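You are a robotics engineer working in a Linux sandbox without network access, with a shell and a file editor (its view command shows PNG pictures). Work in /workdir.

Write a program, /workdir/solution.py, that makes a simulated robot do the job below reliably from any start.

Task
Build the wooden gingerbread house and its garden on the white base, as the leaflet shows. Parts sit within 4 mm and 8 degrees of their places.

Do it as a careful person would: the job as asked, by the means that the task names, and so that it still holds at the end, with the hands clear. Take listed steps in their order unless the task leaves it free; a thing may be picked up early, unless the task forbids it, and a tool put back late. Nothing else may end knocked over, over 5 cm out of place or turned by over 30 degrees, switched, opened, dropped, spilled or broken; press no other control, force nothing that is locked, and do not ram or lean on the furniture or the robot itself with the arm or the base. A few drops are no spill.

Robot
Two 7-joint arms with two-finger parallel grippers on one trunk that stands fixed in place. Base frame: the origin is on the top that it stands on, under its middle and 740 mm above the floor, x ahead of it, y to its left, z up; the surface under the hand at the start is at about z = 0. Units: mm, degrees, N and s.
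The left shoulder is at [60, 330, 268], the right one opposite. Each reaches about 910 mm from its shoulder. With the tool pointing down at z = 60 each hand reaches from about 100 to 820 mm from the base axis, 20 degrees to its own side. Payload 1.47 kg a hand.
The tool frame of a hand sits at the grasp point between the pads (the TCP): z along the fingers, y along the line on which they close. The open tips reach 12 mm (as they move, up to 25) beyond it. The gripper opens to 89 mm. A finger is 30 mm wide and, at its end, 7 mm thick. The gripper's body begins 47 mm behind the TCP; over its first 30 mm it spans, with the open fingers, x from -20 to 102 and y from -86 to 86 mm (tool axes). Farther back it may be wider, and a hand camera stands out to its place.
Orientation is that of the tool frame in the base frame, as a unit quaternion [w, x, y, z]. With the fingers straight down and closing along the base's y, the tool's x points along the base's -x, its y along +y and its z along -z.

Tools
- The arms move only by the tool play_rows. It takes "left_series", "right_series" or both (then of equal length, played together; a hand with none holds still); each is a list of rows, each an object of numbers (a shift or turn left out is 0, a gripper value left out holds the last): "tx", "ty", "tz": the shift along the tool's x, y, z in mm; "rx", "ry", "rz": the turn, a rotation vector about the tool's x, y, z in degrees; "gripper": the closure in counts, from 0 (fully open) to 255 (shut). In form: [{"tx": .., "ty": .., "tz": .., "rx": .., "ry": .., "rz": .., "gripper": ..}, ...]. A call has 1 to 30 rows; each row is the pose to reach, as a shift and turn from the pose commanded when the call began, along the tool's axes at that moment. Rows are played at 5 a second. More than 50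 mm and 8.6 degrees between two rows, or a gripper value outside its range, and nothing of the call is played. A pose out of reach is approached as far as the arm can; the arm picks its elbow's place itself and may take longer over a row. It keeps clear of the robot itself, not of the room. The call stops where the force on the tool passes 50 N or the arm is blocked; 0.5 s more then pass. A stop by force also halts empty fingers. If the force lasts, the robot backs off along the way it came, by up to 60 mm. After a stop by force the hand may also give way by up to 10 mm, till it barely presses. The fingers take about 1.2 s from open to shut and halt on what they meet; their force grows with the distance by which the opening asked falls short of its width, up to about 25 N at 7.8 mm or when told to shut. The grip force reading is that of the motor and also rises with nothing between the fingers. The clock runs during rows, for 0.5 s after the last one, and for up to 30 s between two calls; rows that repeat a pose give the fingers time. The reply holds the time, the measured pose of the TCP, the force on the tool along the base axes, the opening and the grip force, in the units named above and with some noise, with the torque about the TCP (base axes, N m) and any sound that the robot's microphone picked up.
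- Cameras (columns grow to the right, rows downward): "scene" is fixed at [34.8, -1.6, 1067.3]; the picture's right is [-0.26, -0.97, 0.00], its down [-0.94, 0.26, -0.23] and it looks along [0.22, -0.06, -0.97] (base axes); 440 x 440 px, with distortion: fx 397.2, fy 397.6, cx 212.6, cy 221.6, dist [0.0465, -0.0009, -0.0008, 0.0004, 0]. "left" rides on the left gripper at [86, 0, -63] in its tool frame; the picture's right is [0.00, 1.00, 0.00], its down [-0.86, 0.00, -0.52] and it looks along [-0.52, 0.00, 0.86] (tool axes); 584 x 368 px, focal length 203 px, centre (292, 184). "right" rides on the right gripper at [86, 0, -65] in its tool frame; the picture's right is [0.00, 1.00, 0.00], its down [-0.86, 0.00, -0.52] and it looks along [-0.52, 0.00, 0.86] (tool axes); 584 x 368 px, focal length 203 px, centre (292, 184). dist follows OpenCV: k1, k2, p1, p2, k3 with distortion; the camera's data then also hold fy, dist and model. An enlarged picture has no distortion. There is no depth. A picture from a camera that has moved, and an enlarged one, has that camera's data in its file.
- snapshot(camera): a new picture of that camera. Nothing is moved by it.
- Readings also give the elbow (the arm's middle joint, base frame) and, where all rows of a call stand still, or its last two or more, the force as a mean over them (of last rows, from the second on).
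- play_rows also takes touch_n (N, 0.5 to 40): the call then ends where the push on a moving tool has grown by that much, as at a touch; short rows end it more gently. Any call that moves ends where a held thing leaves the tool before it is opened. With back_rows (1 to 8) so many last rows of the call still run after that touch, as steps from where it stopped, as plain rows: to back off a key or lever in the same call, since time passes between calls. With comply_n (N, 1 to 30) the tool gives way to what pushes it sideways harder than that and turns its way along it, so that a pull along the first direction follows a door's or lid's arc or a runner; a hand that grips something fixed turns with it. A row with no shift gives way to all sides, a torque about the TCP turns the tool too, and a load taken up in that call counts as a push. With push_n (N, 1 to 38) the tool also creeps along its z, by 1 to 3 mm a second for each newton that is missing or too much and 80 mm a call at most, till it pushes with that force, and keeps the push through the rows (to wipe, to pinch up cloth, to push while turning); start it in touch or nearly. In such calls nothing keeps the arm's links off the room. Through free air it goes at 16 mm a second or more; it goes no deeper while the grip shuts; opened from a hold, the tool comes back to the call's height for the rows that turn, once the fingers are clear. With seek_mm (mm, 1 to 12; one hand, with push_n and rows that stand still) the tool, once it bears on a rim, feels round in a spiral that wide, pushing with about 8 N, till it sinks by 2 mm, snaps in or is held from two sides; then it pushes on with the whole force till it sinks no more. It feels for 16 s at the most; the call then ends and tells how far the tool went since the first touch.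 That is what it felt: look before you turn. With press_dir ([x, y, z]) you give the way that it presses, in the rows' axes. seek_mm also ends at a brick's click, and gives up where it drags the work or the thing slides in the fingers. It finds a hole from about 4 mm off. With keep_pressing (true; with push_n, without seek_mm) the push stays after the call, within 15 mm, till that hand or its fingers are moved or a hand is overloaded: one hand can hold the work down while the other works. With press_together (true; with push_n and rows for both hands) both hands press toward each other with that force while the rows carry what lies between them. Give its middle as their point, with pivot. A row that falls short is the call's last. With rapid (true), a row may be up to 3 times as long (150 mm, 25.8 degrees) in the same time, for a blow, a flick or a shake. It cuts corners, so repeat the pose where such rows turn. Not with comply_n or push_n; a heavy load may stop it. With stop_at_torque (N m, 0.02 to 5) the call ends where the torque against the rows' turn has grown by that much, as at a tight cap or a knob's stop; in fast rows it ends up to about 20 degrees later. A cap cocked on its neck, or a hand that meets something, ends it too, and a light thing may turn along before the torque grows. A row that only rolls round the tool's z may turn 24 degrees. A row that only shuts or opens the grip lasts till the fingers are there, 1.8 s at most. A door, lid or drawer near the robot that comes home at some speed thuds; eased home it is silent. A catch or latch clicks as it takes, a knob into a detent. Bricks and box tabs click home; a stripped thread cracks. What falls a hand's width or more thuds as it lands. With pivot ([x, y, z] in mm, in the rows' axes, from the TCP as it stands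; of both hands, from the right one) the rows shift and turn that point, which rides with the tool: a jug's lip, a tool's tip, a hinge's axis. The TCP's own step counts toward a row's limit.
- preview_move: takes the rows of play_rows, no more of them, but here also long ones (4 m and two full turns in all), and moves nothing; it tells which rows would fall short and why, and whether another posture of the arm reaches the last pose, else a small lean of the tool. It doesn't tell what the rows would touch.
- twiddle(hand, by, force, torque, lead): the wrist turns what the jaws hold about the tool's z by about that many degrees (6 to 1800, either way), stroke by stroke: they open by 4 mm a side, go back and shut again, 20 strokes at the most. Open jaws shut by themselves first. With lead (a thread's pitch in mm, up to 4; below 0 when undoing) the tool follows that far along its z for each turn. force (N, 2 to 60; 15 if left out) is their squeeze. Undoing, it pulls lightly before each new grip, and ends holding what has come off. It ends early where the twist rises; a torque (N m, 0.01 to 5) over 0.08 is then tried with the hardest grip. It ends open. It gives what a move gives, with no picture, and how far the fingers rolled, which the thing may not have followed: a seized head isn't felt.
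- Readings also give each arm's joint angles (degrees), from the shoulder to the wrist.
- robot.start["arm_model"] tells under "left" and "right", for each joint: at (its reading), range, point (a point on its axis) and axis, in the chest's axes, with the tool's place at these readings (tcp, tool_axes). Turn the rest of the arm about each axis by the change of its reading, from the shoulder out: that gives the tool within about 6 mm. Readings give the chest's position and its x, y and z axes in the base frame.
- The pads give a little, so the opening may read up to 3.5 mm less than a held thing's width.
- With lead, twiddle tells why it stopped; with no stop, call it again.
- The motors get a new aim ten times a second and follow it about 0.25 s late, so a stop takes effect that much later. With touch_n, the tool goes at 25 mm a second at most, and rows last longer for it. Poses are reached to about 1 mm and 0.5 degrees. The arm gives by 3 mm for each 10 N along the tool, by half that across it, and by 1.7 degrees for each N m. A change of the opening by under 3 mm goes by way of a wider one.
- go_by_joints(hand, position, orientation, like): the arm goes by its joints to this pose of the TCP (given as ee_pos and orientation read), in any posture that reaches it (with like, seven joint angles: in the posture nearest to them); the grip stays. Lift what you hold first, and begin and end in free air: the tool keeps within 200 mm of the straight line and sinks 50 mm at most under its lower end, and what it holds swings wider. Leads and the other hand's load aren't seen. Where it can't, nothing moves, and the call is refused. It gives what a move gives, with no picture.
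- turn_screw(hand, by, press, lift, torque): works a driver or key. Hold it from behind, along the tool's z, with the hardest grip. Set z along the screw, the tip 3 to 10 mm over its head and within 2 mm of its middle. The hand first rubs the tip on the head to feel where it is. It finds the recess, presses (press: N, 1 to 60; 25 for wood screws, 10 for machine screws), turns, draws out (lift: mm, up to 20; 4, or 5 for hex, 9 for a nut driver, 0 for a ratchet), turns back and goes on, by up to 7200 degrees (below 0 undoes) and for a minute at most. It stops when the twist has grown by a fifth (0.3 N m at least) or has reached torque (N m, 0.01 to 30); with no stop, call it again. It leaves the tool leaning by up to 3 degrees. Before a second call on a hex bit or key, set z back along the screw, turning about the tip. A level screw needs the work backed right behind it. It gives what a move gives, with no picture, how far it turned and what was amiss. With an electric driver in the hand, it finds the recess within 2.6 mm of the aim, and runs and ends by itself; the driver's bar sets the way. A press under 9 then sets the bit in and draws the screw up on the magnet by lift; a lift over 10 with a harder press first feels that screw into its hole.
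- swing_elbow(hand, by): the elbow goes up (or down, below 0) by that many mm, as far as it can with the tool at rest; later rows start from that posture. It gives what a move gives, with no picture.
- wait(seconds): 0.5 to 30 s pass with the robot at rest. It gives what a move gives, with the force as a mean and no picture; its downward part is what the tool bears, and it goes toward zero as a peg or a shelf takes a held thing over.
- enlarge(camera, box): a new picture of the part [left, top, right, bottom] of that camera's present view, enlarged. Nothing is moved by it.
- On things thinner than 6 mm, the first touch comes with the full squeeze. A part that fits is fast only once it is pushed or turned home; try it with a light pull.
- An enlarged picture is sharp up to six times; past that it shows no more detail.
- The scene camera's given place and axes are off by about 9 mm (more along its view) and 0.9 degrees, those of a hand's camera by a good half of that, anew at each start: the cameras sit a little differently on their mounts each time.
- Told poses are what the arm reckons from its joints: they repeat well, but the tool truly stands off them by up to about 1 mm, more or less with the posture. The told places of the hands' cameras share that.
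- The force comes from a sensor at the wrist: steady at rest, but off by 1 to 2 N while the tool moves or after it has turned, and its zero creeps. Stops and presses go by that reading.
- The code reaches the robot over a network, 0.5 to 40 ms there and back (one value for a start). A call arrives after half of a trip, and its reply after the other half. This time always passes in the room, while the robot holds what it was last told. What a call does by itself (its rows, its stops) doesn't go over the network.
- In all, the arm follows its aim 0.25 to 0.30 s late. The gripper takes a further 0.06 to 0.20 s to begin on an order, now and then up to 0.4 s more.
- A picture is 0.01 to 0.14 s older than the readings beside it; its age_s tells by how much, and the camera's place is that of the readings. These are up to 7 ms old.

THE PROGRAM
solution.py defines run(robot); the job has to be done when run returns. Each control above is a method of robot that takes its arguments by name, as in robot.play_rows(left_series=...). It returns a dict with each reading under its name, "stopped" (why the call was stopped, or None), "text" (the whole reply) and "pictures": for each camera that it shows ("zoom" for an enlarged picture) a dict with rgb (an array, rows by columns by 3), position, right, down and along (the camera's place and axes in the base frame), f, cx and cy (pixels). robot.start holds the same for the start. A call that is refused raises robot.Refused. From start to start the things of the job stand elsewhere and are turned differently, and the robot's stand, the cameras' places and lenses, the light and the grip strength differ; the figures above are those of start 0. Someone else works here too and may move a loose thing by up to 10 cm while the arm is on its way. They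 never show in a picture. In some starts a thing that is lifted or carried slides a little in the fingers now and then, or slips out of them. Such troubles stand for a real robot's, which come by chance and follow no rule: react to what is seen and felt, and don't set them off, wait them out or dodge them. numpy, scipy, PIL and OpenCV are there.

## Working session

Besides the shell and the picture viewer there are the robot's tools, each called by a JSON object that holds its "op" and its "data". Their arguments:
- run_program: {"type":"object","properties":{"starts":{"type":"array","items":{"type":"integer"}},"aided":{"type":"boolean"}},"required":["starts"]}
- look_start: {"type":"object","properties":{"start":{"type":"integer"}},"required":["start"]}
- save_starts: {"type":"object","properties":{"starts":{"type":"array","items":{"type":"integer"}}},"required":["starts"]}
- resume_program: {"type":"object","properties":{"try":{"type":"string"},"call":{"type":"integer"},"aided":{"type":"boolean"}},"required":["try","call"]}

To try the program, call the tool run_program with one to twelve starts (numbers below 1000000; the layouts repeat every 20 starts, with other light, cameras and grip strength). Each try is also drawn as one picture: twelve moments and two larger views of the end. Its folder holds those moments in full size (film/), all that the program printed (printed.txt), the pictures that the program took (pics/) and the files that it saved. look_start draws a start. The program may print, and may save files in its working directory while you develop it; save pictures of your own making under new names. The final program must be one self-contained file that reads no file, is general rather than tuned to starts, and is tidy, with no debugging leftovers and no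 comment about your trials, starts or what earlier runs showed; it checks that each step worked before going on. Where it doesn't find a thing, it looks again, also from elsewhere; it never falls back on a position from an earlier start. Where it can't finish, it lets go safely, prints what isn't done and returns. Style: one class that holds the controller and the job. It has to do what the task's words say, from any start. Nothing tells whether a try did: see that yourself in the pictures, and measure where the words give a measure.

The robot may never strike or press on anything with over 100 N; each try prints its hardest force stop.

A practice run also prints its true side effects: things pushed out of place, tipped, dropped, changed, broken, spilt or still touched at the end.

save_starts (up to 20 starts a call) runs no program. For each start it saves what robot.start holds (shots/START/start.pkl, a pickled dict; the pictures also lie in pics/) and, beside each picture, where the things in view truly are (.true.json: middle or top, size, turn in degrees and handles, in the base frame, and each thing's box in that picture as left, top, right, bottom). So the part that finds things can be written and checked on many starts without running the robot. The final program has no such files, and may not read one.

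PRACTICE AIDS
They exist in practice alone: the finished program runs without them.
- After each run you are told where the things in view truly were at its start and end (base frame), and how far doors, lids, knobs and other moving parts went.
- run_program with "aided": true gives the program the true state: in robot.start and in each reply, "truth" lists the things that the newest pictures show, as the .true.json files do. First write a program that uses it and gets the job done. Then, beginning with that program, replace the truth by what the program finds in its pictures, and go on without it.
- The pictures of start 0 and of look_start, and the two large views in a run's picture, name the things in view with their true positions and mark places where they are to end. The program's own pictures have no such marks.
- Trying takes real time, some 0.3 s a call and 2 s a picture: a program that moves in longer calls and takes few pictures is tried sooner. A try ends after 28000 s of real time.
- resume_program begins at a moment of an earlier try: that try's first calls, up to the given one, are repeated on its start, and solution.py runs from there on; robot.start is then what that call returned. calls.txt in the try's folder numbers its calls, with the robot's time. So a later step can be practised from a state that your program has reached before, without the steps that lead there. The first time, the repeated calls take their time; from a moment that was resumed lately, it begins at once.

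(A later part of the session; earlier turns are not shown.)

```bash
cd /workdir && for f in build.sh hooks.py dev.py drops.py ed.py show.py brief.sh par.sh t_find.py t_plan.py; do echo "=== $f"; cat tools/$f; done
```

```text
=== build.sh
#!/bin/bash
# build.sh final | dev [state.pkl] [experiment.py]
cd /workdir
if [ "$1" = final ]; then cat src/*.py | grep -v '#dev$' > solution.py
else cat src/*.py tools/hooks.py $3 > solution.py; echo "RESUME='${2:+/workdir/$2}'" >> solution.py; fi
python3 -m py_compile solution.py
=== hooks.py


# ======== dev hooks
import pickle,os,time,traceback
np.set_printoptions(suppress=True,precision=2,linewidth=200)
DEV=SimpleNamespace(calls=0,n=0,time=0,t0=time.time())
def _f(x): return '%.2f'%x if isinstance(x,(float,np.floating)) else '['+' '.join('%.2f'%v for v in x.ravel())+']' if isinstance(x,np.ndarray) else str(x)
def LOG(*a):
    with open('log.txt','a') as f: f.write('%d %.0fs '%(DEV.calls,DEV.time)+' '.join(map(_f,a))+'\n')
def STATE(b,h): return 'F%s M%s w%.1f'%(b.reading[h+'_force'],b.reading[h+'_moment'],b.reading[h+'_width'])
def _pack(v):
    if not hasattr(v,'file'):
        DEV.v=getattr(DEV,'v',0)+1; v.file='v%04d.pkl'%DEV.v; pickle.dump(dict(vars(v),image=v.raw,raw=None),open(v.file,'wb'))
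    return v.file
def KEEP(name,views,/,**k): pickle.dump(([_pack(v) for v in views],k),open(name+'.pkl','wb'))
def SHOW(tag,views,shape,fit,others=(),prior=None,about=None):
    DEV.n+=1; name=shape if isinstance(shape,str) else 'site'; sh=SHAPES[shape] if isinstance(shape,str) else shape
    LOG('#%d'%DEV.n,tag,name,'%.2f(%.2f %.2f) n%d'%(fit.score,fit.outline,fit.skin,fit.points),'' if prior is None else steps(inverse(about)@fit.pose@inverse(prior)@about))
    b=DEV.b
    KEEP('f%03d'%DEV.n,views,tag=tag,name=name,shape=None if isinstance(shape,str) else sh,pose=fit.pose,prior=prior,about=about,doubt=fit.doubt,tool=dict(b.tool),
         things=[(t.kind,t.pose) for t in b.known()])
def SAVE(b,tag):
    LOG('save',tag); pickle.dump(dict({k:v for k,v in vars(b).items() if k not in('robot','view_of')},reading={k:v for k,v in b.reading.items() if k!='pictures'}),open('state%d.pkl'%DEV.calls,'wb'))
class Spy:
    def __init__(s,r): s._r=r; s.start=r.start; s.Refused=r.Refused
    def __getattr__(s,n):
        def call(**k):
            DEV.calls+=1; r=getattr(s._r,n)(**k); DEV.time=r.get('time',DEV.time)
            if r.get('stopped') and 'touch_n' not in k: LOG('STOP',n,r['stopped'][:100])
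            snd=[l for l in r['text'].split('\n') if 'sound' in l.lower() or 'thud' in l]
            if snd: LOG('SOUND',snd,[x for x in r if x not in s.start])
            if r.get('truth'): DEV.truth=r['truth']
            return r
        return call
def run(robot):
    spy=Spy(robot)
    if RESUME:
        spy.start=dict(pickle.load(open(os.path.dirname(RESUME)+'/start.pkl','rb')))
    pickle.dump(spy.start,open('start.pkl','wb'))
    b=DEV.b=GingerbreadBuilder(spy); vo=b.view_of
    def view_of(h,p):
        v=vo(h,p); v.raw=np.asarray(p['rgb'],np.uint8); return v
    b.view_of=view_of
    if RESUME:
        vars(b).update(pickle.load(open(RESUME,'rb'))); DEV.calls=int(RESUME.split('state')[-1][:-4]); b.at_rest=False; b.rest()
    try: globals().get('experiment',GingerbreadBuilder.build)(b)
    except Exception: print(traceback.format_exc()[-200:]); LOG('CRASH',traceback.format_exc())
    LOG('end, real %.0f s'%(time.time()-DEV.t0))
=== dev.py
import sys,glob,pickle,json,time
sys.path.insert(0,'/workdir/tools')
for f in sorted(glob.glob('/workdir/src/[0-8]*.py')): exec(compile(open(f).read(),f,'exec')) if not f.split('/')[-1].startswith(('5','6','7','8')) else None
_c=''.join(open(f).read() for f in sorted(glob.glob('/workdir/src/[5-8]*.py')))
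open('/tmp/_cls.py','w').write(_c); exec(compile(_c,'/tmp/_cls.py','exec'))
from tile import tile
from PIL import Image
np.set_printoptions(suppress=True,precision=2,linewidth=170)
def load(f): return pickle.load(open(f,'rb'))
KIND={'snow base':'base','toy door':'door','cookie figure':'figure','icing ridge':'ridge','wall board':'rack','roof board':'tray','gingerbread house leaflet':'leaflet'}
def kind_of(t): return KIND.get(t['name'],t['name'])
def true_pose(t):
    return shift(*t['centre'])@turn('z',t['yaw'])@shift(*-MIDDLES[kind_of(t)])
def mkview(d):
    v=SimpleNamespace(**d); v.raw=d['image']; v.whole=d['focal']<210; v.image=cv2.GaussianBlur(np.asarray(d['image'],np.float32),(0,0),.7); return v
def survey(s):
    views,truth=load(f'/workdir/data/s{s}.pkl'); return [mkview(d) for d in views],[t for t in truth if kind_of(t) in SHAPES]
def overlay(v,placed,others=(),k=2,crop=True,pad=25,size=None,cols=((0,255,255),(255,0,255),(0,255,0))):
    es=[edges_in(v,p,list(others),np.eye(4)) for p in placed]
    allp=np.vstack([e.places for e in es]+[np.zeros((0,2))])
    if crop and len(allp):
        lo=np.maximum(allp.min(0)-pad,0).astype(int); hi=np.minimum(allp.max(0)+pad,v.size).astype(int)
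    else: lo=np.array([0,0]); hi=v.size
    if size: k=size/max(hi-lo)
    raw=v.raw if hasattr(v,'raw') else np.clip(v.image,0,255).astype(np.uint8)
    im=cv2.resize(np.ascontiguousarray(raw[lo[1]:hi[1],lo[0]:hi[0]]),None,fx=k,fy=k,interpolation=cv2.INTER_CUBIC)
    for i,e in enumerate(es):
        for p in e.places:
            q=((p-lo+.5)*k-.5)
            cv2.circle(im,tuple((q*16).round().astype(int).tolist()),10,cols[i%len(cols)],-1,cv2.LINE_AA,4)
    return im
def balance_from(v,pose):
    sh=moved(SHAPES['base'],pose); pts=sh['skin'][(sh['paint']==WHITE)&(sh['outward'][:,2]>.9)]
    c=pixels_at(v.image,project(v,pts[in_sight(v,pts,[])])[0]); return np.median(c[:,1:2]/c,0)
def balanced(s):
    views,truth=survey(s); P=true_pose([t for t in truth if kind_of(t)=='base'][0])
    b={v.hand:balance_from(v,P) for v in views if v.tag[-3:]=='110' and v.focal<250}
    for v in views: v.balance=b[v.hand]
    return views,truth
def blank():
    b=GingerbreadBuilder.__new__(GingerbreadBuilder); b.things=[]; b.held=dict.fromkeys(HANDS); return b
def rough_cal(views,truth):
    from scipy.optimize import least_squares
    for h in HANDS:
        obs=[]
        for v in views:
            if v.hand!=h: continue
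            for t in truth:
                k=kind_of(t)
                if k in('base','roof panel','side wall') and t['tilt']==0:
                    P=true_pose(t); r=fit_shape(SHAPES[k],P,[v],[],[6,6,4,.5,.5,1],P)
                    if r.score>.5 and r.points>200:
                        pts=some(SHAPES[k]['edge'],20); obs.append((v,carry(P,pts),project(v,carry(r.pose,pts))[0]))
        f=lambda x: np.concatenate([(project(SimpleNamespace(pose=v.told@nudge(x),focal=v.focal,centre=v.centre),a)[0]-b).ravel() for v,a,b in obs]+[x/[2,2,2,.2,.2,.2]])
        x=least_squares(f,np.zeros(6),loss='soft_l1').x
        for v in views:
            if v.hand==h: v.pose=v.told@nudge(x)
def LOG(*a): pass
SHOW=KEEP=SAVE=STATE=LOG
def kept(run,vs): return [mkview(load(f'/workdir/runs/{run}/{d}') if isinstance(d,str) else d) for d in vs]
def record(run,n):
    vs,k=load(f'/workdir/runs/{run}/f{n:03d}.pkl'); k=SimpleNamespace(**k); k.views=kept(run,vs)
    k.shape=SHAPES[k.name] if k.shape is None else k.shape
    k.others=[moved(SHAPES[q],P) for q,P in k.things if not ((q==k.name or k.name=='site' and q=='base') and length((P-k.pose)[:3,3])<15)]
    return k
def world(s,upto=0):
    b=GingerbreadBuilder(SimpleNamespace(start=load(f'/workdir/shots/{s}/start.pkl')))
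    truth=[t for t in load(f'/workdir/data/truth{s}.pkl') if kind_of(t) in SHAPES]; found=load(f'/workdir/data/found{s}.pkl')
    for t in truth:
        k=kind_of(t); P=true_pose(t)
        if t['tilt']>1 or k=='leaflet': P=min([f for f in found if f.kind==k],key=lambda f:length(carry(f.pose,MIDDLES[k])-t['centre'])).pose
        th=b.add(k,flat(P) if k in FURNITURE else P)
        if k=='base': b.base=th
    if not any(t.kind=='rack' for t in b.things): b.add('rack',flat([f for f in found if f.kind=='rack'][0].pose))
    b.left_limit=max(495,[t for t in b.things if t.kind=='rack'][0].pose[1,3]+250)
    b.right_limit=[t for t in b.things if t.kind=='rack'][0].pose[1,3]-850
    for k,G in STEPS[:upto]:
        t=[t for t in b.things if t.kind==k and t.goal is None][0]; t.pose=b.base.pose@G; t.goal=G
    return b
def resumed(run,n):
    b=GingerbreadBuilder(SimpleNamespace(start=load(f'/workdir/runs/{run}/start.pkl'))); vars(b).update(load(f'/workdir/runs/{run}/state{n}.pkl')); return b
def puppet(b,verbose=False):
    """moves without a robot"""
    def at(hand,q): b.reading[hand+'_joint angles']=q; b.tool[hand]=b.aim[hand]=arm_at(hand,q)[0][0]; b.held[hand] and setattr(b.held[hand],'pose',b.tool[hand]@b.held[hand].in_hand)
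    def follow(hand,way):
        for q in way:
            if verbose:
                P,B=arm_at(hand,np.linspace(b.posture(hand),q,30)); o=OTHER[hand]
                print('  ',hand,q.round(),P[-1,:3,3].round(),'arm gap %.0f room %.0f'%(gap_between(B,RADII,arm_at(o,b.posture(o))[1],RADII).min(),b.room_gap(hand,B).min()),'zmin %.0f zmax %.0f'%(P[:,2,3].min(),P[:,2,3].max()))
            at(hand,q)
        return []
    b.follow=follow; b.at=at; return b
def rehearse(b,part,st,stat=None):
    """runs a plan with the puppet"""
    def slide(hand,P):
        q=postures_for(hand,P,1); b.at(hand,q[length(q-b.posture(hand)).argmin()])
    for i,s in enumerate(st[:-1]):
        if i: b.go(OTHER[s.hand],*s.giver_poses)
        b.go(s.hand,*s.poses); slide(s.hand,s.poses[1]); b.held=dict.fromkeys(HANDS); b.held[s.hand]=part; part.in_hand=inverse(s.hold.pose)
        slide(OTHER[s.hand],s.giver_poses[1]) if i else slide(s.hand,s.poses[2])
    s=st[-1]; b.go(s.hand,*s.poses); slide(s.hand,s.poses[1]); b.held[s.hand]=None; slide(s.hand,s.poses[2])
def tell(p): return ''.join(s.hand[0].upper() for s in p.stations[:-1])+'%.0f/%.0f:%.0f'%(*[np.degrees(np.arccos(min(-s.poses[1][2,2],1))) for s in (p.stations[0],p.stations[-1])],p.cost)
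=== drops.py
def experiment(b):
    b.survey(); rng=np.random.default_rng(int(abs(b.tool['left'][0,3]*100+b.base.pose[1,3]*100)))
    kinds=list(PINCHES); rng.shuffle(kinds)
    for n,kind in enumerate(kinds):
        try:
            part=[t for t in b.things if t.kind==kind and t.pose is not None][rng.integers(0,1+(kind in PLATES[:2]))]
            st=min(b.stations(b.site(part,part.pose,False),True),key=cost_of); h=st.hand
            b.pick(part,st); b.lift(h,shift(z=-500))
            to=b.base.pose[:3,3]-part.pose[:3,3]; f=rng.uniform(.03,1)**1.5; up=np.clip(f*300,0,1)*rng.uniform(20,70)+(60 if kind in PLATES and f>.1 else 0)
            b.move(h,shift(z=up)@b.aim[h],shift(*to[:2]*f,up)@b.aim[h]@spin(rng.normal(size=3)*(6,6,25)*min(3*f,1)))
            b.held[h]=None; b.lose(part,''); b.grip(h,60); b.robot.wait(seconds=1)
            V=[b.overview(np.clip(part.last_place[0]+a,240,420),part.last_place[1],300) for a in (20,)]
            T=b.robot.snapshot(camera=V[0][0].hand)['truth']
            name={'door':'toy door','figure':'cookie figure','ridge':'icing ridge'}.get(kind,kind)
            c=[np.array(t['centre']) for t in T if t['name']==name and all(length(carry(o.pose,MIDDLES[kind])-t['centre'])>15 for o in b.known() if o.kind==kind)]
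            close=b.look_round(SimpleNamespace(kind='gable wall' if length(HULLS[kind]-MIDDLES[kind]).max()>45 else 'tree base',pose=shift(*c[0])@turn('x',45)@shift(z=-45))) if c else []
            KEEP('drop%d'%n,V[0]+close,kind=kind,things=b.things,last=part.last_place,truth=T,centre=c and c[0])
            LOG('NOTE drop',kind,f,c)
            if c:
                b.add('tray' if 0 else 'chimney',shift(*c[0][:2],max(2*c[0][2]-32,0))).fake=(kind,n)
        except Exception as e: LOG('FAIL',kind,e); b.held=dict.fromkeys(HANDS); b.grip('left',60); b.grip('right',60); b.free_hands()
    P=b.base.pose@shift(86,50,40)@DOWN
    for h in handiest(*P[:2,3])[:1]:
        b.grip(h,0); P=shift(*(b.base.pose@shift(50,0,22+27))[:3,3])@DOWN; b.go(h,shift(z=80)@P,P); b.move(h,P,shift(z=-12)@P,pace=4)
        b.move(h,shift(x=15)@b.aim[h],pace=2); LOG('NOTE rub',STATE(b,h)); b.move(h,shift(z=100)@b.aim[h])
=== ed.py
def sub(f,*pairs):
    f='/workdir/'+f; s=open(f).read()
    for a,b in zip(pairs[::2],pairs[1::2]):
        assert s.count(a)==1,(f,a,s.count(a)); s=s.replace(a,b)
    open(f,'w').write(s)
def between(f,a,b,new):
    f='/workdir/'+f; s=open(f).read(); assert s.count(a)==1,(a,s.count(a)); i=s.index(a); j=s.index(b,i+1) if b else len(s)
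    open(f,'w').write(s[:i]+new+s[j:])
=== show.py
exec(open('/workdir/tools/dev.py').read())
# show.py size run n n [run n ..]  (n or n:k for view k)
size=int(sys.argv[1]); ims=[]; lab=[]
for a in sys.argv[2:]:
    if 'start' in a: run=a; continue
    n=int(a.split(':')[0]); k=record(run,n)
    for v in ([k.views[int(a.split(':')[1])]] if ':' in a else k.views[-2:]): ims.append(overlay(v,[moved(k.shape,k.pose)],k.others,size=size,crop=False)); lab.append(f'{run[-2:]} {n} {k.tag} {k.name}')
tile(ims,'/workdir/v/a.png',labels=lab)
=== brief.sh
#!/bin/bash
# brief.sh run-prefix : one line per step
for d in /workdir/runs/$1*; do python3 - $d <<'P'
import sys,re
d=sys.argv[1]; out=[]; cur=None
for l in open(d+'/log.txt'):
    w=l.split()
    if '=====' in l: cur=[w[0]+':'+w[3][:4]+''.join(x[0].upper() for x in w[4].split('-')),0]; out.append(cur)
    elif ' lower ' in l and cur: cur[1]+=1
    elif re.search('STOP|SOUND|FAIL|Error|end,|NOTE',l) and 'raise' not in l: out.append(['<'+l.strip()[:110]+'>',None])
print(d.split('/')[-1],' '.join(a+('' if n in(None,1) else 'x%d'%n) for a,n in out))
P
done
=== par.sh
#!/bin/bash
# par.sh script  a b c ... : runs on two cores
export OMP_NUM_THREADS=1 OPENBLAS_NUM_THREADS=1; f=$1; shift; A=(); B=(); i=0
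for x in "$@"; do if ((i%2)); then B+=($x); else A+=($x); fi; i=$((i+1)); done
python3 $f ${A[@]} >/tmp/o1 2>&1 & python3 $f ${B[@]} >/tmp/o2 2>&1; wait; cat /tmp/o1 /tmp/o2
=== t_find.py
exec(open('/workdir/tools/dev.py').read())
for s in map(int,sys.argv[1:]):
    views,truth=survey(s); out=[]; b=blank()
    bal={v.hand:white_balance(v.image) for v in views if v.tag[-3:]=='110' and v.whole}
    for v in views: v.balance=bal[v.hand]
    views=[v for v in views if v.tag!='base']; t0=time.time()
    for k in ('base','rack','tray','leaflet','roof panel','ridge','candy post','chimney'):
        vs=[v for v in views if not( k not in('base','rack','leaflet') and v.tag=='left400' or k=='rack' and v.hand=='right' or k in('base','leaflet') and '400' in v.tag or k=='tray' and v.hand=='left')]
        F=b.discover(k,vs); n=1+(k in('roof panel','candy post')); F[:n]=[b.polish(f,vs) for f in F[:n]]
        if k=='base': rough_cal(views,truth)
        T=[np.array(t['centre']) for t in truth if kind_of(t)==k]
        d=lambda P: min([length((carry(P,MIDDLES[k])-c)) for c in T],default=-1)
        out.append('%s %s/%.2f'%(k[:4],','.join('%.2f(%.0f)'%(f.score,d(f.pose)) for f in F[:n]),F[n].score if len(F)>n else 0))
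        b.things+=[SimpleNamespace(kind=k,pose=f.pose) for f in F[:n]]
        if k=='rack': b.things+=[SimpleNamespace(kind=q,pose=F[0].pose@P) for q,P in RACK]
    pickle.dump([t for t in b.things if t.kind not in PLATES],open(f'/workdir/data/found{s}.pkl','wb'))
    print(s,'|'.join(out).replace('0.','.'),'%.0fs'%(time.time()-t0),flush=True)
=== t_plan.py
exec(open('/workdir/tools/dev.py').read())
for s in map(int,sys.argv[1:]):
    b=puppet(world(s)); out=[]; t0=time.time()
    for k,G in STEPS:
        c=[t for t in b.things if t.kind==k and t.goal is None]
        if not c: out.append(k[:4]+'?'); t=b.add(k,None); t.pose=b.base.pose@G; t.goal=G; continue
        ok=[(p,t) for t in c for p in [b.plan(t,b.base.pose@G)] if p]
        if not ok: t=c[0]; out.append(k[:6].upper()+' NONE')
        else:
            p,t=min(ok,key=lambda p:p[0].cost)
            if p.cost>150: out.append(k[:4]+' '+tell(p))
            try: rehearse(b,t,p.stations)
            except RuntimeError as e: out.append('<%s %s %s>'%(k,tell(p),e)); b.held=dict.fromkeys(HANDS)
        t.pose=b.base.pose@G; t.goal=G
    print(s,' '.join(out),'%.0fs'%(time.time()-t0),flush=True)
```

```bash
cd /workdir && tools/build.sh dev && tail -3 solution.py && df -h /workdir | tail -1 && du -sh runs
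```

```text
    except Exception: print(traceback.format_exc()[-200:]); LOG('CRASH',traceback.format_exc())
    LOG('end, real %.0f s'%(time.time()-DEV.t0))
RESUME=''
/dev/vda        252G  6.1G   76G   8% /
4.5G	runs
```

{"op": "run_program", "data": {"starts": [61,62,67,68,69,78]}}

```text
start 61: the program ran to its end; ended at 781 s after 592 calls; force stops 0; side effects: none; picture: runs/029_start61/film.png
truly, at the start (base frame, mm): snow base middle [295.0, -77.0, 11.0], turned 0.0 degrees; side wall middle [313.0, 234.0, 54.0], turned -90.0 degrees; side wall middle [245.0, 234.0, 54.0], turned -90.0 degrees; gable wall middle [449.0, 235.0, 72.0], turned -90.0 degrees; gable wall middle [381.0, 235.0, 72.0], turned -90.0 degrees; roof panel middle [282.0, -290.0, 33.0], turned -92.0 degrees; roof panel middle [496.0, -435.0, 22.0], turned 63.0 degrees; icing ridge middle [167.0, -455.0, 25.0], turned 98.0 degrees; chimney middle [337.0, -459.0, 26.0], turned 13.0 degrees; toy door middle [246.0, 97.0, 42.0], turned -90.0 degrees; tree base middle [382.0, 98.0, 43.0], turned -90.0 degrees; tree top middle [450.0, 98.0, 51.0], turned -90.0 degrees; cookie figure middle [314.0, 97.0, 50.0], turned -90.0 degrees; candy post middle [443.0, -202.0, 8.0], turned 9.0 degrees; candy post middle [291.0, -504.0, 30.0], turned -74.0 degrees; wall board middle [347.0, 183.0, 11.0], turned -90.0 degrees
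truly, at the end (base frame, mm): snow base middle [295.0, -77.0, 11.0], turned 0.0 degrees; side wall middle [302.0, -52.0, 54.0], turned -90.0 degrees; side wall middle [210.0, -51.0, 54.0], turned 89.0 degrees; gable wall middle [256.0, -96.0, 84.0], turned 179.0 degrees; gable wall middle [256.0, -7.0, 84.0], turned 179.0 degrees; roof panel middle [209.0, -51.0, 124.0], turned 179.0 degrees; roof panel middle [303.0, -52.0, 124.0], turned 179.0 degrees; icing ridge middle [256.0, -51.0, 158.0], turned 179.0 degrees; chimney middle [256.0, -51.0, 177.0], turned 89.0 degrees; toy door middle [255.0, -108.0, 42.0], turned -180.0 degrees; tree base middle [382.0, -27.0, 43.0], turned 0.0 degrees; tree top middle [382.0, -28.0, 63.0], turned -91.0 degrees; cookie figure middle [373.0, -135.0, 50.0], turned 0.0 degrees; candy post middle [303.0, -151.0, 40.0], turned -105.0 degrees; candy post middle [207.0, -150.0, 40.0], turned -76.0 degrees; wall board middle [347.0, 183.0, 11.0], turned -90.0 degrees
Trouble: the candy post isn't where it was
The house and its garden are built.

start 62: the program ran to its end; ended at 334 s after 239 calls; force stops 0; side effects: none; picture: runs/029_start62/film.png
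truly, at the start (base frame, mm): snow base middle [184.0, 154.0, 11.0], turned 0.0 degrees; side wall middle [334.0, 458.0, 54.0], turned -87.0 degrees; side wall middle [266.0, 454.0, 54.0], turned -87.0 degrees; gable wall middle [470.0, 464.0, 72.0], turned -87.0 degrees; gable wall middle [402.0, 461.0, 72.0], turned -87.0 degrees; roof panel middle [186.0, -154.0, 19.0], turned 9.0 degrees; roof panel middle [429.0, -61.0, 33.0], turned -89.0 degrees; icing ridge middle [173.0, 18.0, 19.0], turned -91.0 degrees; chimney middle [390.0, -181.0, 26.0], turned 39.0 degrees; toy door middle [273.0, 318.0, 42.0], turned -87.0 degrees; tree base middle [409.0, 324.0, 43.0], turned -87.0 degrees; tree top middle [477.0, 328.0, 51.0], turned -87.0 degrees; cookie figure middle [341.0, 321.0, 50.0], turned -87.0 degrees; candy post middle [348.0, -208.0, 40.0], turned -19.0 degrees; candy post middle [248.0, -269.0, 30.0], turned -152.0 degrees; wall board middle [371.0, 407.0, 11.0], turned -87.0 degrees
truly, at the end (base frame, mm): snow base middle [85.0, 159.0, 11.0], turned 6.0 degrees; side wall middle [407.0, 164.0, 44.0], turned 98.0 degrees; side wall middle [89.0, 184.0, 54.0], turned 96.0 degrees; gable wall middle [470.0, 464.0, 72.0], turned -87.0 degrees; gable wall middle [402.0, 460.0, 72.0], turned -87.0 degrees; roof panel middle [186.0, -154.0, 19.0], turned 9.0 degrees; roof panel middle [429.0, -61.0, 33.0], turned -89.0 degrees; icing ridge middle [173.0, 18.0, 19.0], turned -91.0 degrees; chimney middle [390.0, -181.0, 26.0], turned 39.0 degrees; toy door middle [273.0, 318.0, 42.0], turned -87.0 degrees; tree base middle [409.0, 324.0, 43.0], turned -87.0 degrees; tree top middle [476.0, 328.0, 51.0], turned -87.0 degrees; cookie figure middle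 [346.0, 261.0, 29.0], turned 88.0 degrees; candy post middle [348.0, -208.0, 40.0], turned -19.0 degrees; candy post middle [248.0, -269.0, 30.0], turned -152.0 degrees; wall board middle [371.0, 408.0, 11.0], turned -87.0 degrees
Trouble: the base isn't where it was
Trouble: the base isn't where it was
Trouble: the base isn't where it was
Trouble: the base isn't where it was
Trouble: there is no free way for the right arm
Trouble: the side wall slipped out of the fingers
Trouble: stopped (right hand): the held thing left the tool; the commanded pose is now the measured one
Not done: side wall, gable wall, gable wall, door, roof panel, roof panel, ridge, chimney, tree base, tree top, candy post, candy post, figure

start 67: the program ran to its end; ended at 731 s after 553 calls; force stops 0; side effects: none; picture: runs/029_start67/film.png
truly, at the start (base frame, mm): snow base middle [237.0, -26.0, 11.0], turned -17.0 degrees; side wall middle [292.0, 318.0, 54.0], turned -90.0 degrees; side wall middle [224.0, 318.0, 54.0], turned -90.0 degrees; gable wall middle [428.0, 318.0, 72.0], turned -90.0 degrees; gable wall middle [360.0, 318.0, 72.0], turned -90.0 degrees; roof panel middle [235.0, -242.0, 33.0], turned -90.0 degrees; roof panel middle [375.0, -242.0, 33.0], turned -90.0 degrees; icing ridge middle [433.0, -446.0, 23.0], turned 116.0 degrees; chimney middle [258.0, -473.0, 11.0], turned -156.0 degrees; toy door middle [223.0, 181.0, 42.0], turned -90.0 degrees; tree base middle [359.0, 181.0, 43.0], turned -90.0 degrees; tree top middle [427.0, 181.0, 51.0], turned -90.0 degrees; cookie figure middle [291.0, 181.0, 50.0], turned -90.0 degrees; candy post middle [257.0, -395.0, 40.0], turned -13.0 degrees; gingerbread house leaflet middle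 [580.0, -20.0, 133.0], turned -90.0 degrees; wall board middle [325.0, 266.0, 11.0], turned -90.0 degrees
truly, at the end (base frame, mm): snow base middle [237.0, -26.0, 11.0], turned -17.0 degrees; side wall middle [250.0, -3.0, 54.0], turned -107.0 degrees; side wall middle [162.0, 23.0, 54.0], turned -107.0 degrees; gable wall middle [218.0, 52.0, 84.0], turned 163.0 degrees; gable wall middle [193.0, -32.0, 84.0], turned 163.0 degrees; roof panel middle [251.0, -3.0, 124.0], turned -17.0 degrees; roof panel middle [161.0, 24.0, 124.0], turned 163.0 degrees; icing ridge middle [206.0, 12.0, 158.0], turned 163.0 degrees; chimney middle [207.0, 12.0, 177.0], turned -17.0 degrees; toy door middle [189.0, -44.0, 42.0], turned 163.0 degrees; tree base middle [334.0, -3.0, 43.0], turned -17.0 degrees; tree top middle [334.0, -3.0, 63.0], turned -107.0 degrees; cookie figure middle [294.0, -104.0, 50.0], turned 163.0 degrees; candy post middle [131.0, -71.0, 40.0], turned -151.0 degrees; candy post middle [223.0, -99.0, 40.0], turned -35.0 degrees; wall board middle [325.0, 266.0, 11.0], turned -90.0 degrees
The house and its garden are built.

start 68: the program ran to its end; ended at 467 s after 357 calls; force stops 0; side effects: house chimney is still touched; picture: runs/029_start68/film.png
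truly, at the start (base frame, mm): snow base middle [280.0, -101.0, 11.0], turned -175.0 degrees; side wall middle [324.0, 259.0, 54.0], turned -86.0 degrees; side wall middle [257.0, 255.0, 54.0], turned -86.0 degrees; gable wall middle [460.0, 268.0, 72.0], turned -86.0 degrees; gable wall middle [392.0, 263.0, 72.0], turned -86.0 degrees; roof panel middle [285.0, -292.0, 33.0], turned -90.0 degrees; roof panel middle [425.0, -292.0, 33.0], turned -90.0 degrees; icing ridge middle [321.0, -499.0, 28.0], turned 12.0 degrees; chimney middle [527.0, -405.0, 11.0], turned 116.0 degrees; toy door middle [265.0, 118.0, 42.0], turned -86.0 degrees; tree base middle [401.0, 127.0, 43.0], turned -86.0 degrees; tree top middle [469.0, 131.0, 51.0], turned -86.0 degrees; cookie figure middle [333.0, 122.0, 50.0], turned -86.0 degrees; candy post middle [225.0, -369.0, 40.0], turned 89.0 degrees; candy post middle [490.0, -497.0, 30.0], turned 34.0 degrees; wall board middle [362.0, 209.0, 11.0], turned -86.0 degrees
truly, at the end (base frame, mm): snow base middle [280.0, -101.0, 11.0], turned -175.0 degrees; side wall middle [368.0, -118.0, 54.0], turned -84.0 degrees; side wall middle [277.0, -127.0, 54.0], turned -84.0 degrees; gable wall middle [327.0, -166.0, 84.0], turned -174.0 degrees; gable wall middle [318.0, -78.0, 84.0], turned -174.0 degrees; roof panel middle [276.0, -127.0, 124.0], turned -174.0 degrees; roof panel middle [369.0, -118.0, 124.0], turned 6.0 degrees; icing ridge middle [323.0, -123.0, 158.0], turned 6.0 degrees; chimney middle [527.0, -406.0, 56.0], turned 116.0 degrees; toy door middle [317.0, -66.0, 42.0], turned 6.0 degrees; tree base middle [401.0, 127.0, 43.0], turned -86.0 degrees; tree top middle [469.0, 131.0, 51.0], turned -86.0 degrees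; cookie figure middle [333.0, 122.0, 50.0], turned -86.0 degrees; candy post middle [225.0, -369.0, 40.0], turned 89.0 degrees; roof board middle [355.0, -360.0, 11.0], turned -90.0 degrees; wall board middle [362.0, 209.0, 11.0], turned -86.0 degrees
Trouble: there is no free way for the right arm
Trouble: there is no free way for the right arm
Trouble: there is no free way for the right arm
Trouble: there is no free way for the right arm
Trouble: there is no free way for the right arm
Trouble: there is no free way for the right arm
Trouble: there is no free way for the right arm
The hands couldn't be withdrawn: there is no free way for the right arm
Not done: chimney, tree base, tree top, candy post, candy post, figure

start 69: the program ran to its end; ended at 777 s after 587 calls; force stops 0; side effects: none; picture: runs/029_start69/film.png
truly, at the start (base frame, mm): snow base middle [355.0, 130.0, 11.0], turned -90.0 degrees; side wall middle [324.0, 454.0, 54.0], turned -89.0 degrees; side wall middle [256.0, 454.0, 54.0], turned -89.0 degrees; gable wall middle [460.0, 456.0, 72.0], turned -89.0 degrees; gable wall middle [392.0, 455.0, 72.0], turned -89.0 degrees; roof panel middle [180.0, -149.0, 19.0], turned -21.0 degrees; roof panel middle [425.0, -92.0, 33.0], turned -90.0 degrees; icing ridge middle [400.0, -185.0, 29.0], turned -90.0 degrees; chimney middle [183.0, -275.0, 11.0], turned 58.0 degrees; toy door middle [257.0, 317.0, 42.0], turned -89.0 degrees; tree base middle [393.0, 318.0, 43.0], turned -89.0 degrees; tree top middle [461.0, 319.0, 51.0], turned -89.0 degrees; cookie figure middle [325.0, 317.0, 50.0], turned -89.0 degrees; candy post middle [207.0, 70.0, 30.0], turned 100.0 degrees; candy post middle [244.0, -316.0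, 30.0], turned 104.0 degrees; gingerbread house leaflet middle [627.0, 144.0, 133.0], turned -91.0 degrees
truly, at the end (base frame, mm): snow base middle [355.0, 130.0, 11.0], turned -90.0 degrees; side wall middle [380.0, 216.0, 54.0], turned -180.0 degrees; side wall middle [381.0, 124.0, 54.0], turned -180.0 degrees; gable wall middle [336.0, 170.0, 84.0], turned -90.0 degrees; gable wall middle [424.0, 170.0, 84.0], turned 90.0 degrees; roof panel middle [381.0, 123.0, 124.0], turned 90.0 degrees; roof panel middle [381.0, 217.0, 124.0], turned -90.0 degrees; icing ridge middle [382.0, 170.0, 158.0], turned -90.0 degrees; chimney middle [381.0, 170.0, 177.0], turned 0.0 degrees; toy door middle [323.0, 170.0, 42.0], turned 90.0 degrees; tree base middle [406.0, 44.0, 43.0], turned 90.0 degrees; tree top middle [406.0, 43.0, 63.0], turned 0.0 degrees; cookie figure middle [297.0, 52.0, 50.0], turned 90.0 degrees; candy post middle [281.0, 218.0, 40.0], turned -78.0 degrees; candy post middle [281.0, 122.0, 40.0], turned -69.0 degrees; wall board middle [358.0, 403.0, 11.0], turned -89.0 degrees
The house and its garden are built.

start 78: the program ran to its end; ended at 824 s after 629 calls; force stops 0; side effects: none; picture: runs/029_start78/film.png
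truly, at the start (base frame, mm): snow base middle [265.0, 15.0, 11.0], turned 174.0 degrees; side wall middle [323.0, 349.0, 54.0], turned -85.0 degrees; side wall middle [255.0, 343.0, 54.0], turned -85.0 degrees; gable wall middle [459.0, 362.0, 72.0], turned -85.0 degrees; gable wall middle [391.0, 356.0, 72.0], turned -85.0 degrees; roof panel middle [288.0, -195.0, 33.0], turned -89.0 degrees; roof panel middle [500.0, -340.0, 23.0], turned 158.0 degrees; icing ridge middle [314.0, -355.0, 29.0], turned -3.0 degrees; chimney middle [513.0, -236.0, 16.0], turned 176.0 degrees; toy door middle [268.0, 207.0, 42.0], turned -85.0 degrees; tree base middle [404.0, 219.0, 43.0], turned -85.0 degrees; tree top middle [471.0, 226.0, 51.0], turned -85.0 degrees; cookie figure middle [336.0, 213.0, 50.0], turned -85.0 degrees; candy post middle [378.0, -127.0, 15.0], turned -66.0 degrees; candy post middle [187.0, -335.0, 30.0], turned 19.0 degrees; wall board middle [362.0, 301.0, 11.0], turned -85.0 degrees
truly, at the end (base frame, mm): snow base middle [265.0, 15.0, 11.0], turned 174.0 degrees; side wall middle [348.0, -19.0, 54.0], turned -96.0 degrees; side wall middle [257.0, -10.0, 54.0], turned 84.0 degrees; gable wall middle [299.0, -59.0, 84.0], turned -6.0 degrees; gable wall middle [307.0, 29.0, 84.0], turned 174.0 degrees; roof panel middle [256.0, -10.0, 124.0], turned 174.0 degrees; roof panel middle [349.0, -19.0, 124.0], turned 174.0 degrees; icing ridge middle [303.0, -16.0, 158.0], turned -6.0 degrees; chimney middle [303.0, -16.0, 177.0], turned 174.0 degrees; toy door middle [308.0, 42.0, 42.0], turned -5.0 degrees; tree base middle [174.0, -27.0, 43.0], turned 174.0 degrees; tree top middle [174.0, -27.0, 63.0], turned -96.0 degrees; cookie figure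 middle [193.0, 81.0, 50.0], turned -6.0 degrees; candy post middle [264.0, 89.0, 40.0], turned -65.0 degrees; candy post middle [360.0, 79.0, 40.0], turned 89.0 degrees; wall board middle [362.0, 301.0, 11.0], turned -85.0 degrees
Trouble: the hand met something on its way to the chimney
Trouble: the hand met something on its way to the chimney
Trouble: the hand met something on its way to the chimney
The house and its garden are built.
```

```bash
cd /workdir && tools/brief.sh 029 && echo && cut -c1-200 runs/029_start62/log.txt | sed -n 10,120p
```

```text
029_start61 55:sideWx2 90:sideW 124:gablW 158:gablW 194:doorL 231:roofP 266:roofP 301:ridgR 335:chimR 370:treeB 404:treeT 437:candPx0 <444 586s FAIL the candy post isn't where it was> <457 599s NOTE find candy post 0.71 0.73 [290.46 -503.39 -0.90 0.41 0.51 0.80]> 457:candP 491:candP 548:figuL <592 780s end, real 1063 s>
029_start62 56:sideW 92:sideWx0 <118 160s FAIL the base isn't where it was> 123:sideWx0 <149 199s FAIL the base isn't where it was> 155:sideWx0 <181 242s FAIL the base isn't where it was> 186:sideWx0 <212 285s FAIL the base isn't where it was> 216:sideWx0 <233 319s FAIL there is no free way for the right arm> <234 326s FAIL the side wall slipped out of the fingers> <235 326s STOP go_by_joints stopped (right hand): the held thing left the tool; the commanded pose is now the m> <236 328s FAIL stopped (right hand): the held thing left the tool; the commanded pose is now the measured one> <239 334s end, real 488 s>
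029_start67 56:sideW 90:sideW 124:gablW 159:gablW 195:doorL 231:roofP 267:roofP 302:ridgR 336:chimR 370:treeBx2 406:treeT 440:candPx2 475:candPx2 511:figuR <553 731s end, real 998 s>
029_start68 56:sideW 87:sideW 121:gablW 157:gablW 192:doorR 226:roofP 261:roofP 298:ridgR <301 396s NOTE refused right [11.10 -34.80 -0.70 117.70 -1.00 25.30 -71.80] [-38.28 -18.38 -0.36 151.66 7.62 51> 335:chimRx0 <357 467s FAIL there is no free way for the right arm> <357 467s FAIL there is no free way for the right arm> <357 467s FAIL there is no free way for the right arm> <357 467s FAIL there is no free way for the right arm> <357 467s FAIL there is no free way for the right arm> <357 467s FAIL there is no free way for the right arm> <357 467s FAIL there is no free way for the right arm> <357 467s end, real 623 s>
029_start69 56:sideW 91:sideW 126:gablW 161:gablW 196:doorL 232:roofP 267:roofP 302:ridgL 335:chimRL 391:treeB 428:treeT 464:candP 499:candP 534:figuL <577 760s NOTE doubt candy post 0.78 [2.18 0.32]> <587 777s end, real 1058 s>
029_start78 55:sideW 91:sideW 125:gablW 161:gablW 196:doorRx4 237:roofP 272:roofP 308:ridgR 343:chimRx0 <354 471s FAIL the hand met something on its way to the chimney> 355:chimRx0 <366 490s FAIL the hand met something on its way to the chimney> 367:chimRx0 <378 508s FAIL the hand met something on its way to the chimney> 379:chimR <410 547s NOTE doubt chimney 0.99 [2.12 0.66]> 418:treeB 453:treeT 489:candP 525:candP 560:figuR <601 783s NOTE doubt figure 0.76 [2.15 0.85]> <610 795s NOTE doubt tree top 0.78 [2.12 1.00]> <619 807s NOTE doubt candy post 0.60 [2.85 0.66]> <629 824s end, real 1109 s>

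53 58s #7 cal base 0.94(0.94 0.97) n424 
56 62s #8 cal base 0.81(0.81 0.99) n608 
56 62s cal right 4 [-3.18 -3.15 0.30 0.19 -0.03 -0.19 0.07 -0.15 0.05 0.02 0.01 0.28] 0.79
56 62s rack [0.65]
56 62s tray 0.57
56 62s roof panel [0.89, 0.74]
56 62s ridge [0.4, 0.37, 0.36, 0.33]
56 62s candy post [0.53, 0.44, 0.21, 0.17]
56 62s chimney [0.69, 0.27, 0.27, 0.23]
56 62s save step
56 62s ===== side wall left 92.83 [3.46 0.00 86.93 178.46 0.00 -23.49]
63 96s #9 look side wall 0.88(0.88 0.92) n618 [-1.47 0.63 -0.34 -0.01 0.00 -0.03]
66 98s #10 look side wall 0.85(0.85 0.93) n853 [-0.03 -0.03 -0.06 0.08 -0.05 -0.07]
71 106s grasp [0.28 0.21 -0.25 0.01 -0.09 -0.12] F[-0.3, -0.1, 0.4] M[0.01, -0.05, 0.02] w8.0
75 110s #11 held side wall 0.77(0.77 0.89) n187 [-0.14 0.58 0.01 -0.25 0.04 0.14]
75 110s #12 held side wall 0.76(0.76 0.89) n186 [-0.39 0.59 0.22 -0.26 0.06 0.10]
75 110s #13 held side wall 0.76(0.76 0.89) n186 [-0.24 0.55 -2.87 -0.26 0.07 0.14]
75 110s hold [-0.14 0.54 0.05 -0.21 0.04 0.20]
83 120s #14 held side wall 0.81(0.81 0.92) n229 [-0.19 0.50 -0.03 -0.03 -0.06 0.08]
83 120s #15 held side wall 0.79(0.79 0.91) n228 [-0.29 0.53 0.07 -0.02 -0.01 0.06]
83 120s #16 held side wall 0.80(0.80 0.91) n228 [-0.08 -0.03 -3.02 0.23 -0.10 -0.07]
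83 120s hold [-0.18 0.50 0.02 -0.01 -0.06 0.09]
84 120s #17 site site 0.80(0.80 0.95) n641 [-0.22 0.21 -0.26 -0.02 -0.11 -0.20]
84 120s save hover
86 125s lower [0.31 0.19 0.12 0.11 0.01 -0.01] F[0.2, 0.4, 0.5] M[-0.04, 0.06, 0.01] w8.0
92 131s #18 site site 0.81(0.81 0.94) n693 [-0.28 0.06 -0.14 -0.01 0.08 -0.10]
92 131s #19 look side wall 0.80(0.80 0.96) n394 [0.13 0.35 -0.46 -0.04 -0.02 0.05]
92 131s placed side wall [0.14 0.32 -0.46 -0.04 -0.02 0.05]
92 131s save step
92 131s ===== side wall left 135.01 [3.46 0.00 86.93 178.46 0.00 -23.49]
100 140s #20 look side wall 0.89(0.89 0.83) n596 [-1.82 -4.05 0.04 6.50 -0.27 -0.18]
103 143s #21 look side wall 0.87(0.87 0.85) n832 [-0.03 0.04 -0.16 -0.02 0.07 0.04]
108 151s grasp [0.42 0.11 -1.85 -0.21 0.20 -0.20] F[-1.9, 1.3, 3.5] M[-0.03, -0.08, 0.16] w8.0
112 154s #22 held side wall 0.79(0.79 0.92) n187 [-0.07 0.43 -0.02 -0.09 0.09 -0.00]
112 154s #23 held side wall 0.78(0.78 0.92) n187 [-0.12 0.46 -0.02 -0.09 0.12 -0.04]
112 154s #24 held side wall 0.78(0.78 0.92) n187 [-0.10 0.41 -3.02 -0.09 0.12 0.01]
112 154s hold [-0.10 0.41 -0.01 -0.09 0.09 0.02]
117 160s #25 held side wall 0.55(0.55 0.90) n230 [0.07 -0.17 0.06 0.79 0.19 0.10]
117 160s #26 held side wall 0.76(0.76 0.91) n230 [-0.34 -0.18 -0.16 0.96 2.37 0.38]
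117 160s #27 held side wall 0.75(0.75 0.90) n230 [-0.22 0.06 -3.25 0.96 2.20 -0.26]
117 160s hold [-0.72 0.60 -0.20 0.77 2.29 -0.47]
118 160s #28 site site 0.11(0.11 0.90) n407 [-1.55 0.56 -0.00 -0.02 -0.00 -0.86]
118 160s FAIL the base isn't where it was
118 160s save fail
123 170s save step
123 170s ===== side wall left 103.31 [3.46 0.00 86.93 178.46 0.00 -23.49]
130 179s #29 look side wall 0.87(0.87 0.89) n703 [0.58 -1.08 -6.15 -0.10 -0.03 -0.28]
133 181s #30 look side wall 0.84(0.84 0.90) n995 [0.04 -0.06 0.08 0.04 0.01 -0.00]
138 190s grasp [-0.03 0.03 0.28 -0.19 -0.13 -0.00] F[0.0, -0.2, 0.0] M[0.03, 0.01, 0.0] w8.0
142 193s #31 held side wall 0.76(0.76 0.83) n187 [-0.11 0.30 0.05 -0.13 -0.12 0.25]
142 193s #32 held side wall 0.77(0.77 0.83) n187 [-0.36 0.28 0.25 -0.13 -0.15 0.25]
142 193s #33 held side wall 0.77(0.77 0.83) n187 [-0.21 0.29 -2.84 -0.13 -0.13 0.25]
142 193s hold [-0.07 0.29 0.08 -0.06 -0.12 0.28]
148 199s #34 held side wall 0.81(0.81 0.92) n228 [-0.20 0.41 0.06 0.40 -0.05 -0.11]
148 199s #35 held side wall 0.81(0.81 0.93) n228 [-0.42 0.45 0.34 0.43 0.02 -0.15]
148 199s #36 held side wall 0.81(0.81 0.93) n228 [-0.24 0.10 -2.77 0.54 0.11 -0.33]
148 199s hold [-0.17 0.49 0.11 0.36 -0.05 -0.21]
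149 199s #37 site site 0.10(0.10 0.87) n287 [1.89 2.45 -0.75 -0.05 0.09 -0.36]
149 199s FAIL the base isn't where it was
149 199s save fail
155 212s save step
155 212s ===== side wall left 131.97 [-6.69 0.00 85.59 173.87 -0.00 46.59]
162 221s #38 look side wall 0.92(0.92 0.91) n690 [0.84 -0.40 -0.33 0.24 0.24 -0.48]
165 223s #39 look side wall 0.88(0.88 0.92) n981 [-0.01 -0.01 -0.00 -0.03 -0.06 0.04]
170 231s grasp [0.17 -0.56 0.28 -0.19 0.17 0.07] F[0.0, 0.0, 0.1] M[0.0, 0.01, 0.01] w8.0
174 235s #40 held side wall 0.83(0.83 0.84) n153 [-0.31 -0.10 0.00 0.09 -0.17 0.15]
174 235s #41 held side wall 0.83(0.83 0.82) n153 [-0.34 -0.14 0.17 0.09 -0.81 0.15]
174 235s #42 held side wall 0.83(0.83 0.83) n153 [-0.29 -0.10 -2.86 0.08 -0.58 0.13]
174 235s hold [-0.24 -0.10 -0.15 0.00 -0.17 0.17]
180 242s #43 held side wall 0.93(0.93 0.86) n272 [-0.26 -0.17 0.00 -0.41 -0.17 -0.06]
180 242s #44 held side wall 0.92(0.92 0.85) n272 [-0.29 -0.19 -0.00 -0.44 -0.39 -0.05]
180 242s #45 held side wall 0.93(0.93 0.85) n272 [0.03 -0.14 -2.99 -0.49 -0.18 -0.15]
180 242s hold [-0.19 -0.23 -0.13 -0.33 -0.17 -0.26]
181 242s #46 site site 0.09(0.09 0.93) n490 [-0.91 1.29 0.56 -0.01 -0.01 0.57]
181 242s FAIL the base isn't where it was
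181 242s save fail
186 254s save step
186 254s ===== side wall left 145.92 [3.46 0.00 86.93 178.46 0.00 -23.49]
193 264s #47 look side wall 0.90(0.90 0.93) n732 [0.34 0.72 -0.37 0.22 -0.17 -0.52]
196 266s #48 look side wall 0.85(0.85 0.93) n1024 [-0.03 -0.03 -0.01 -0.06 0.03 0.02]
201 274s grasp [-0.03 -0.40 -0.69 -0.04 0.12 0.00] F[0.1, 0.0, 0.4] M[0.01, -0.02, 0.01] w8.0
205 277s #49 held side wall 0.77(0.77 0.80) n187 [-0.58 -0.09 -0.24 -0.13 0.00 0.06]
205 277s #50 held side wall 0.78(0.78 0.81) n186 [-0.95 -0.13 -0.08 -0.14 0.04 0.05]
205 277s #51 held side wall 0.78(0.79 0.78) n187 [-0.60 -0.08 -3.36 -0.12 -0.00 0.05]
205 277s hold [-0.62 -0.11 -0.08 -0.11 0.00 0.09]
211 285s #52 held side wall 0.57(0.57 0.86) n240 [0.03 0.21 0.03 0.56 0.31 -0.14]
211 285s #53 held side wall 0.77(0.77 0.90) n234 [-1.06 0.04 2.36 0.39 3.28 -0.07]
211 285s #54 held side wall 0.78(0.78 0.89) n234 [-0.34 0.10 -0.57 0.49 3.08 -0.10]
211 285s hold [-0.84 0.06 2.36 0.34 3.08 -0.13]
212 285s #55 site site 0.09(0.09 0.89) n340 [-0.58 -1.42 -0.16 0.01 0.02 -0.31]
212 285s FAIL the base isn't where it was
212 285s save fail
216 297s save step
216 297s ===== side wall right 151.81 [3.46 0.00 86.93 178.46 0.00 -23.49]
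221 305s #56 look side wall 0.94(0.94 0.94) n168 [-1.45 0.31 -0.59 0.05 -0.07 -0.05]
224 307s #57 look side wall 0.95(0.95 0.94) n332 [0.07 0.05 0.16 -0.02 0.00 0.05]
229 315s grasp [0.11 0.32 -0.12 0.07 0.01 -0.03] F[0.3, -0.3, 0.5] M[0.04, 0.07, 0.01] w8.0
233 319s #58 held side wall 0.95(0.95 0.92) n119 [0.07 0.02 -0.07 0.11 -0.07 0.01]
233 319s #59 held side wall 0.95(0.95 0.91) n119 [0.24 0.02 -0.21 0.13 -0.09 0.01]
233 319s #60 held side wall 0.95(0.95 0.91) n119 [0.14 0.03 -3.14 0.11 -0.08 0.01]
233 319s hold [0.07 0.04 -0.09 0.11 -0.07 -0.02]
233 319s FAIL there is no free way for the right arm
233 319s save fail
234 326s FAIL the side wall slipped out of the fingers
234 326s save fail
234 326s save step
235 326s STOP go_by_joints stopped (right hand): the held thing left the tool; the commanded pose is now the measured one
236 328s FAIL stopped (right hand): the held thing left the tool; the commanded pose is now the measured one
236 328s save fail
239 334s end, real 488 s
```

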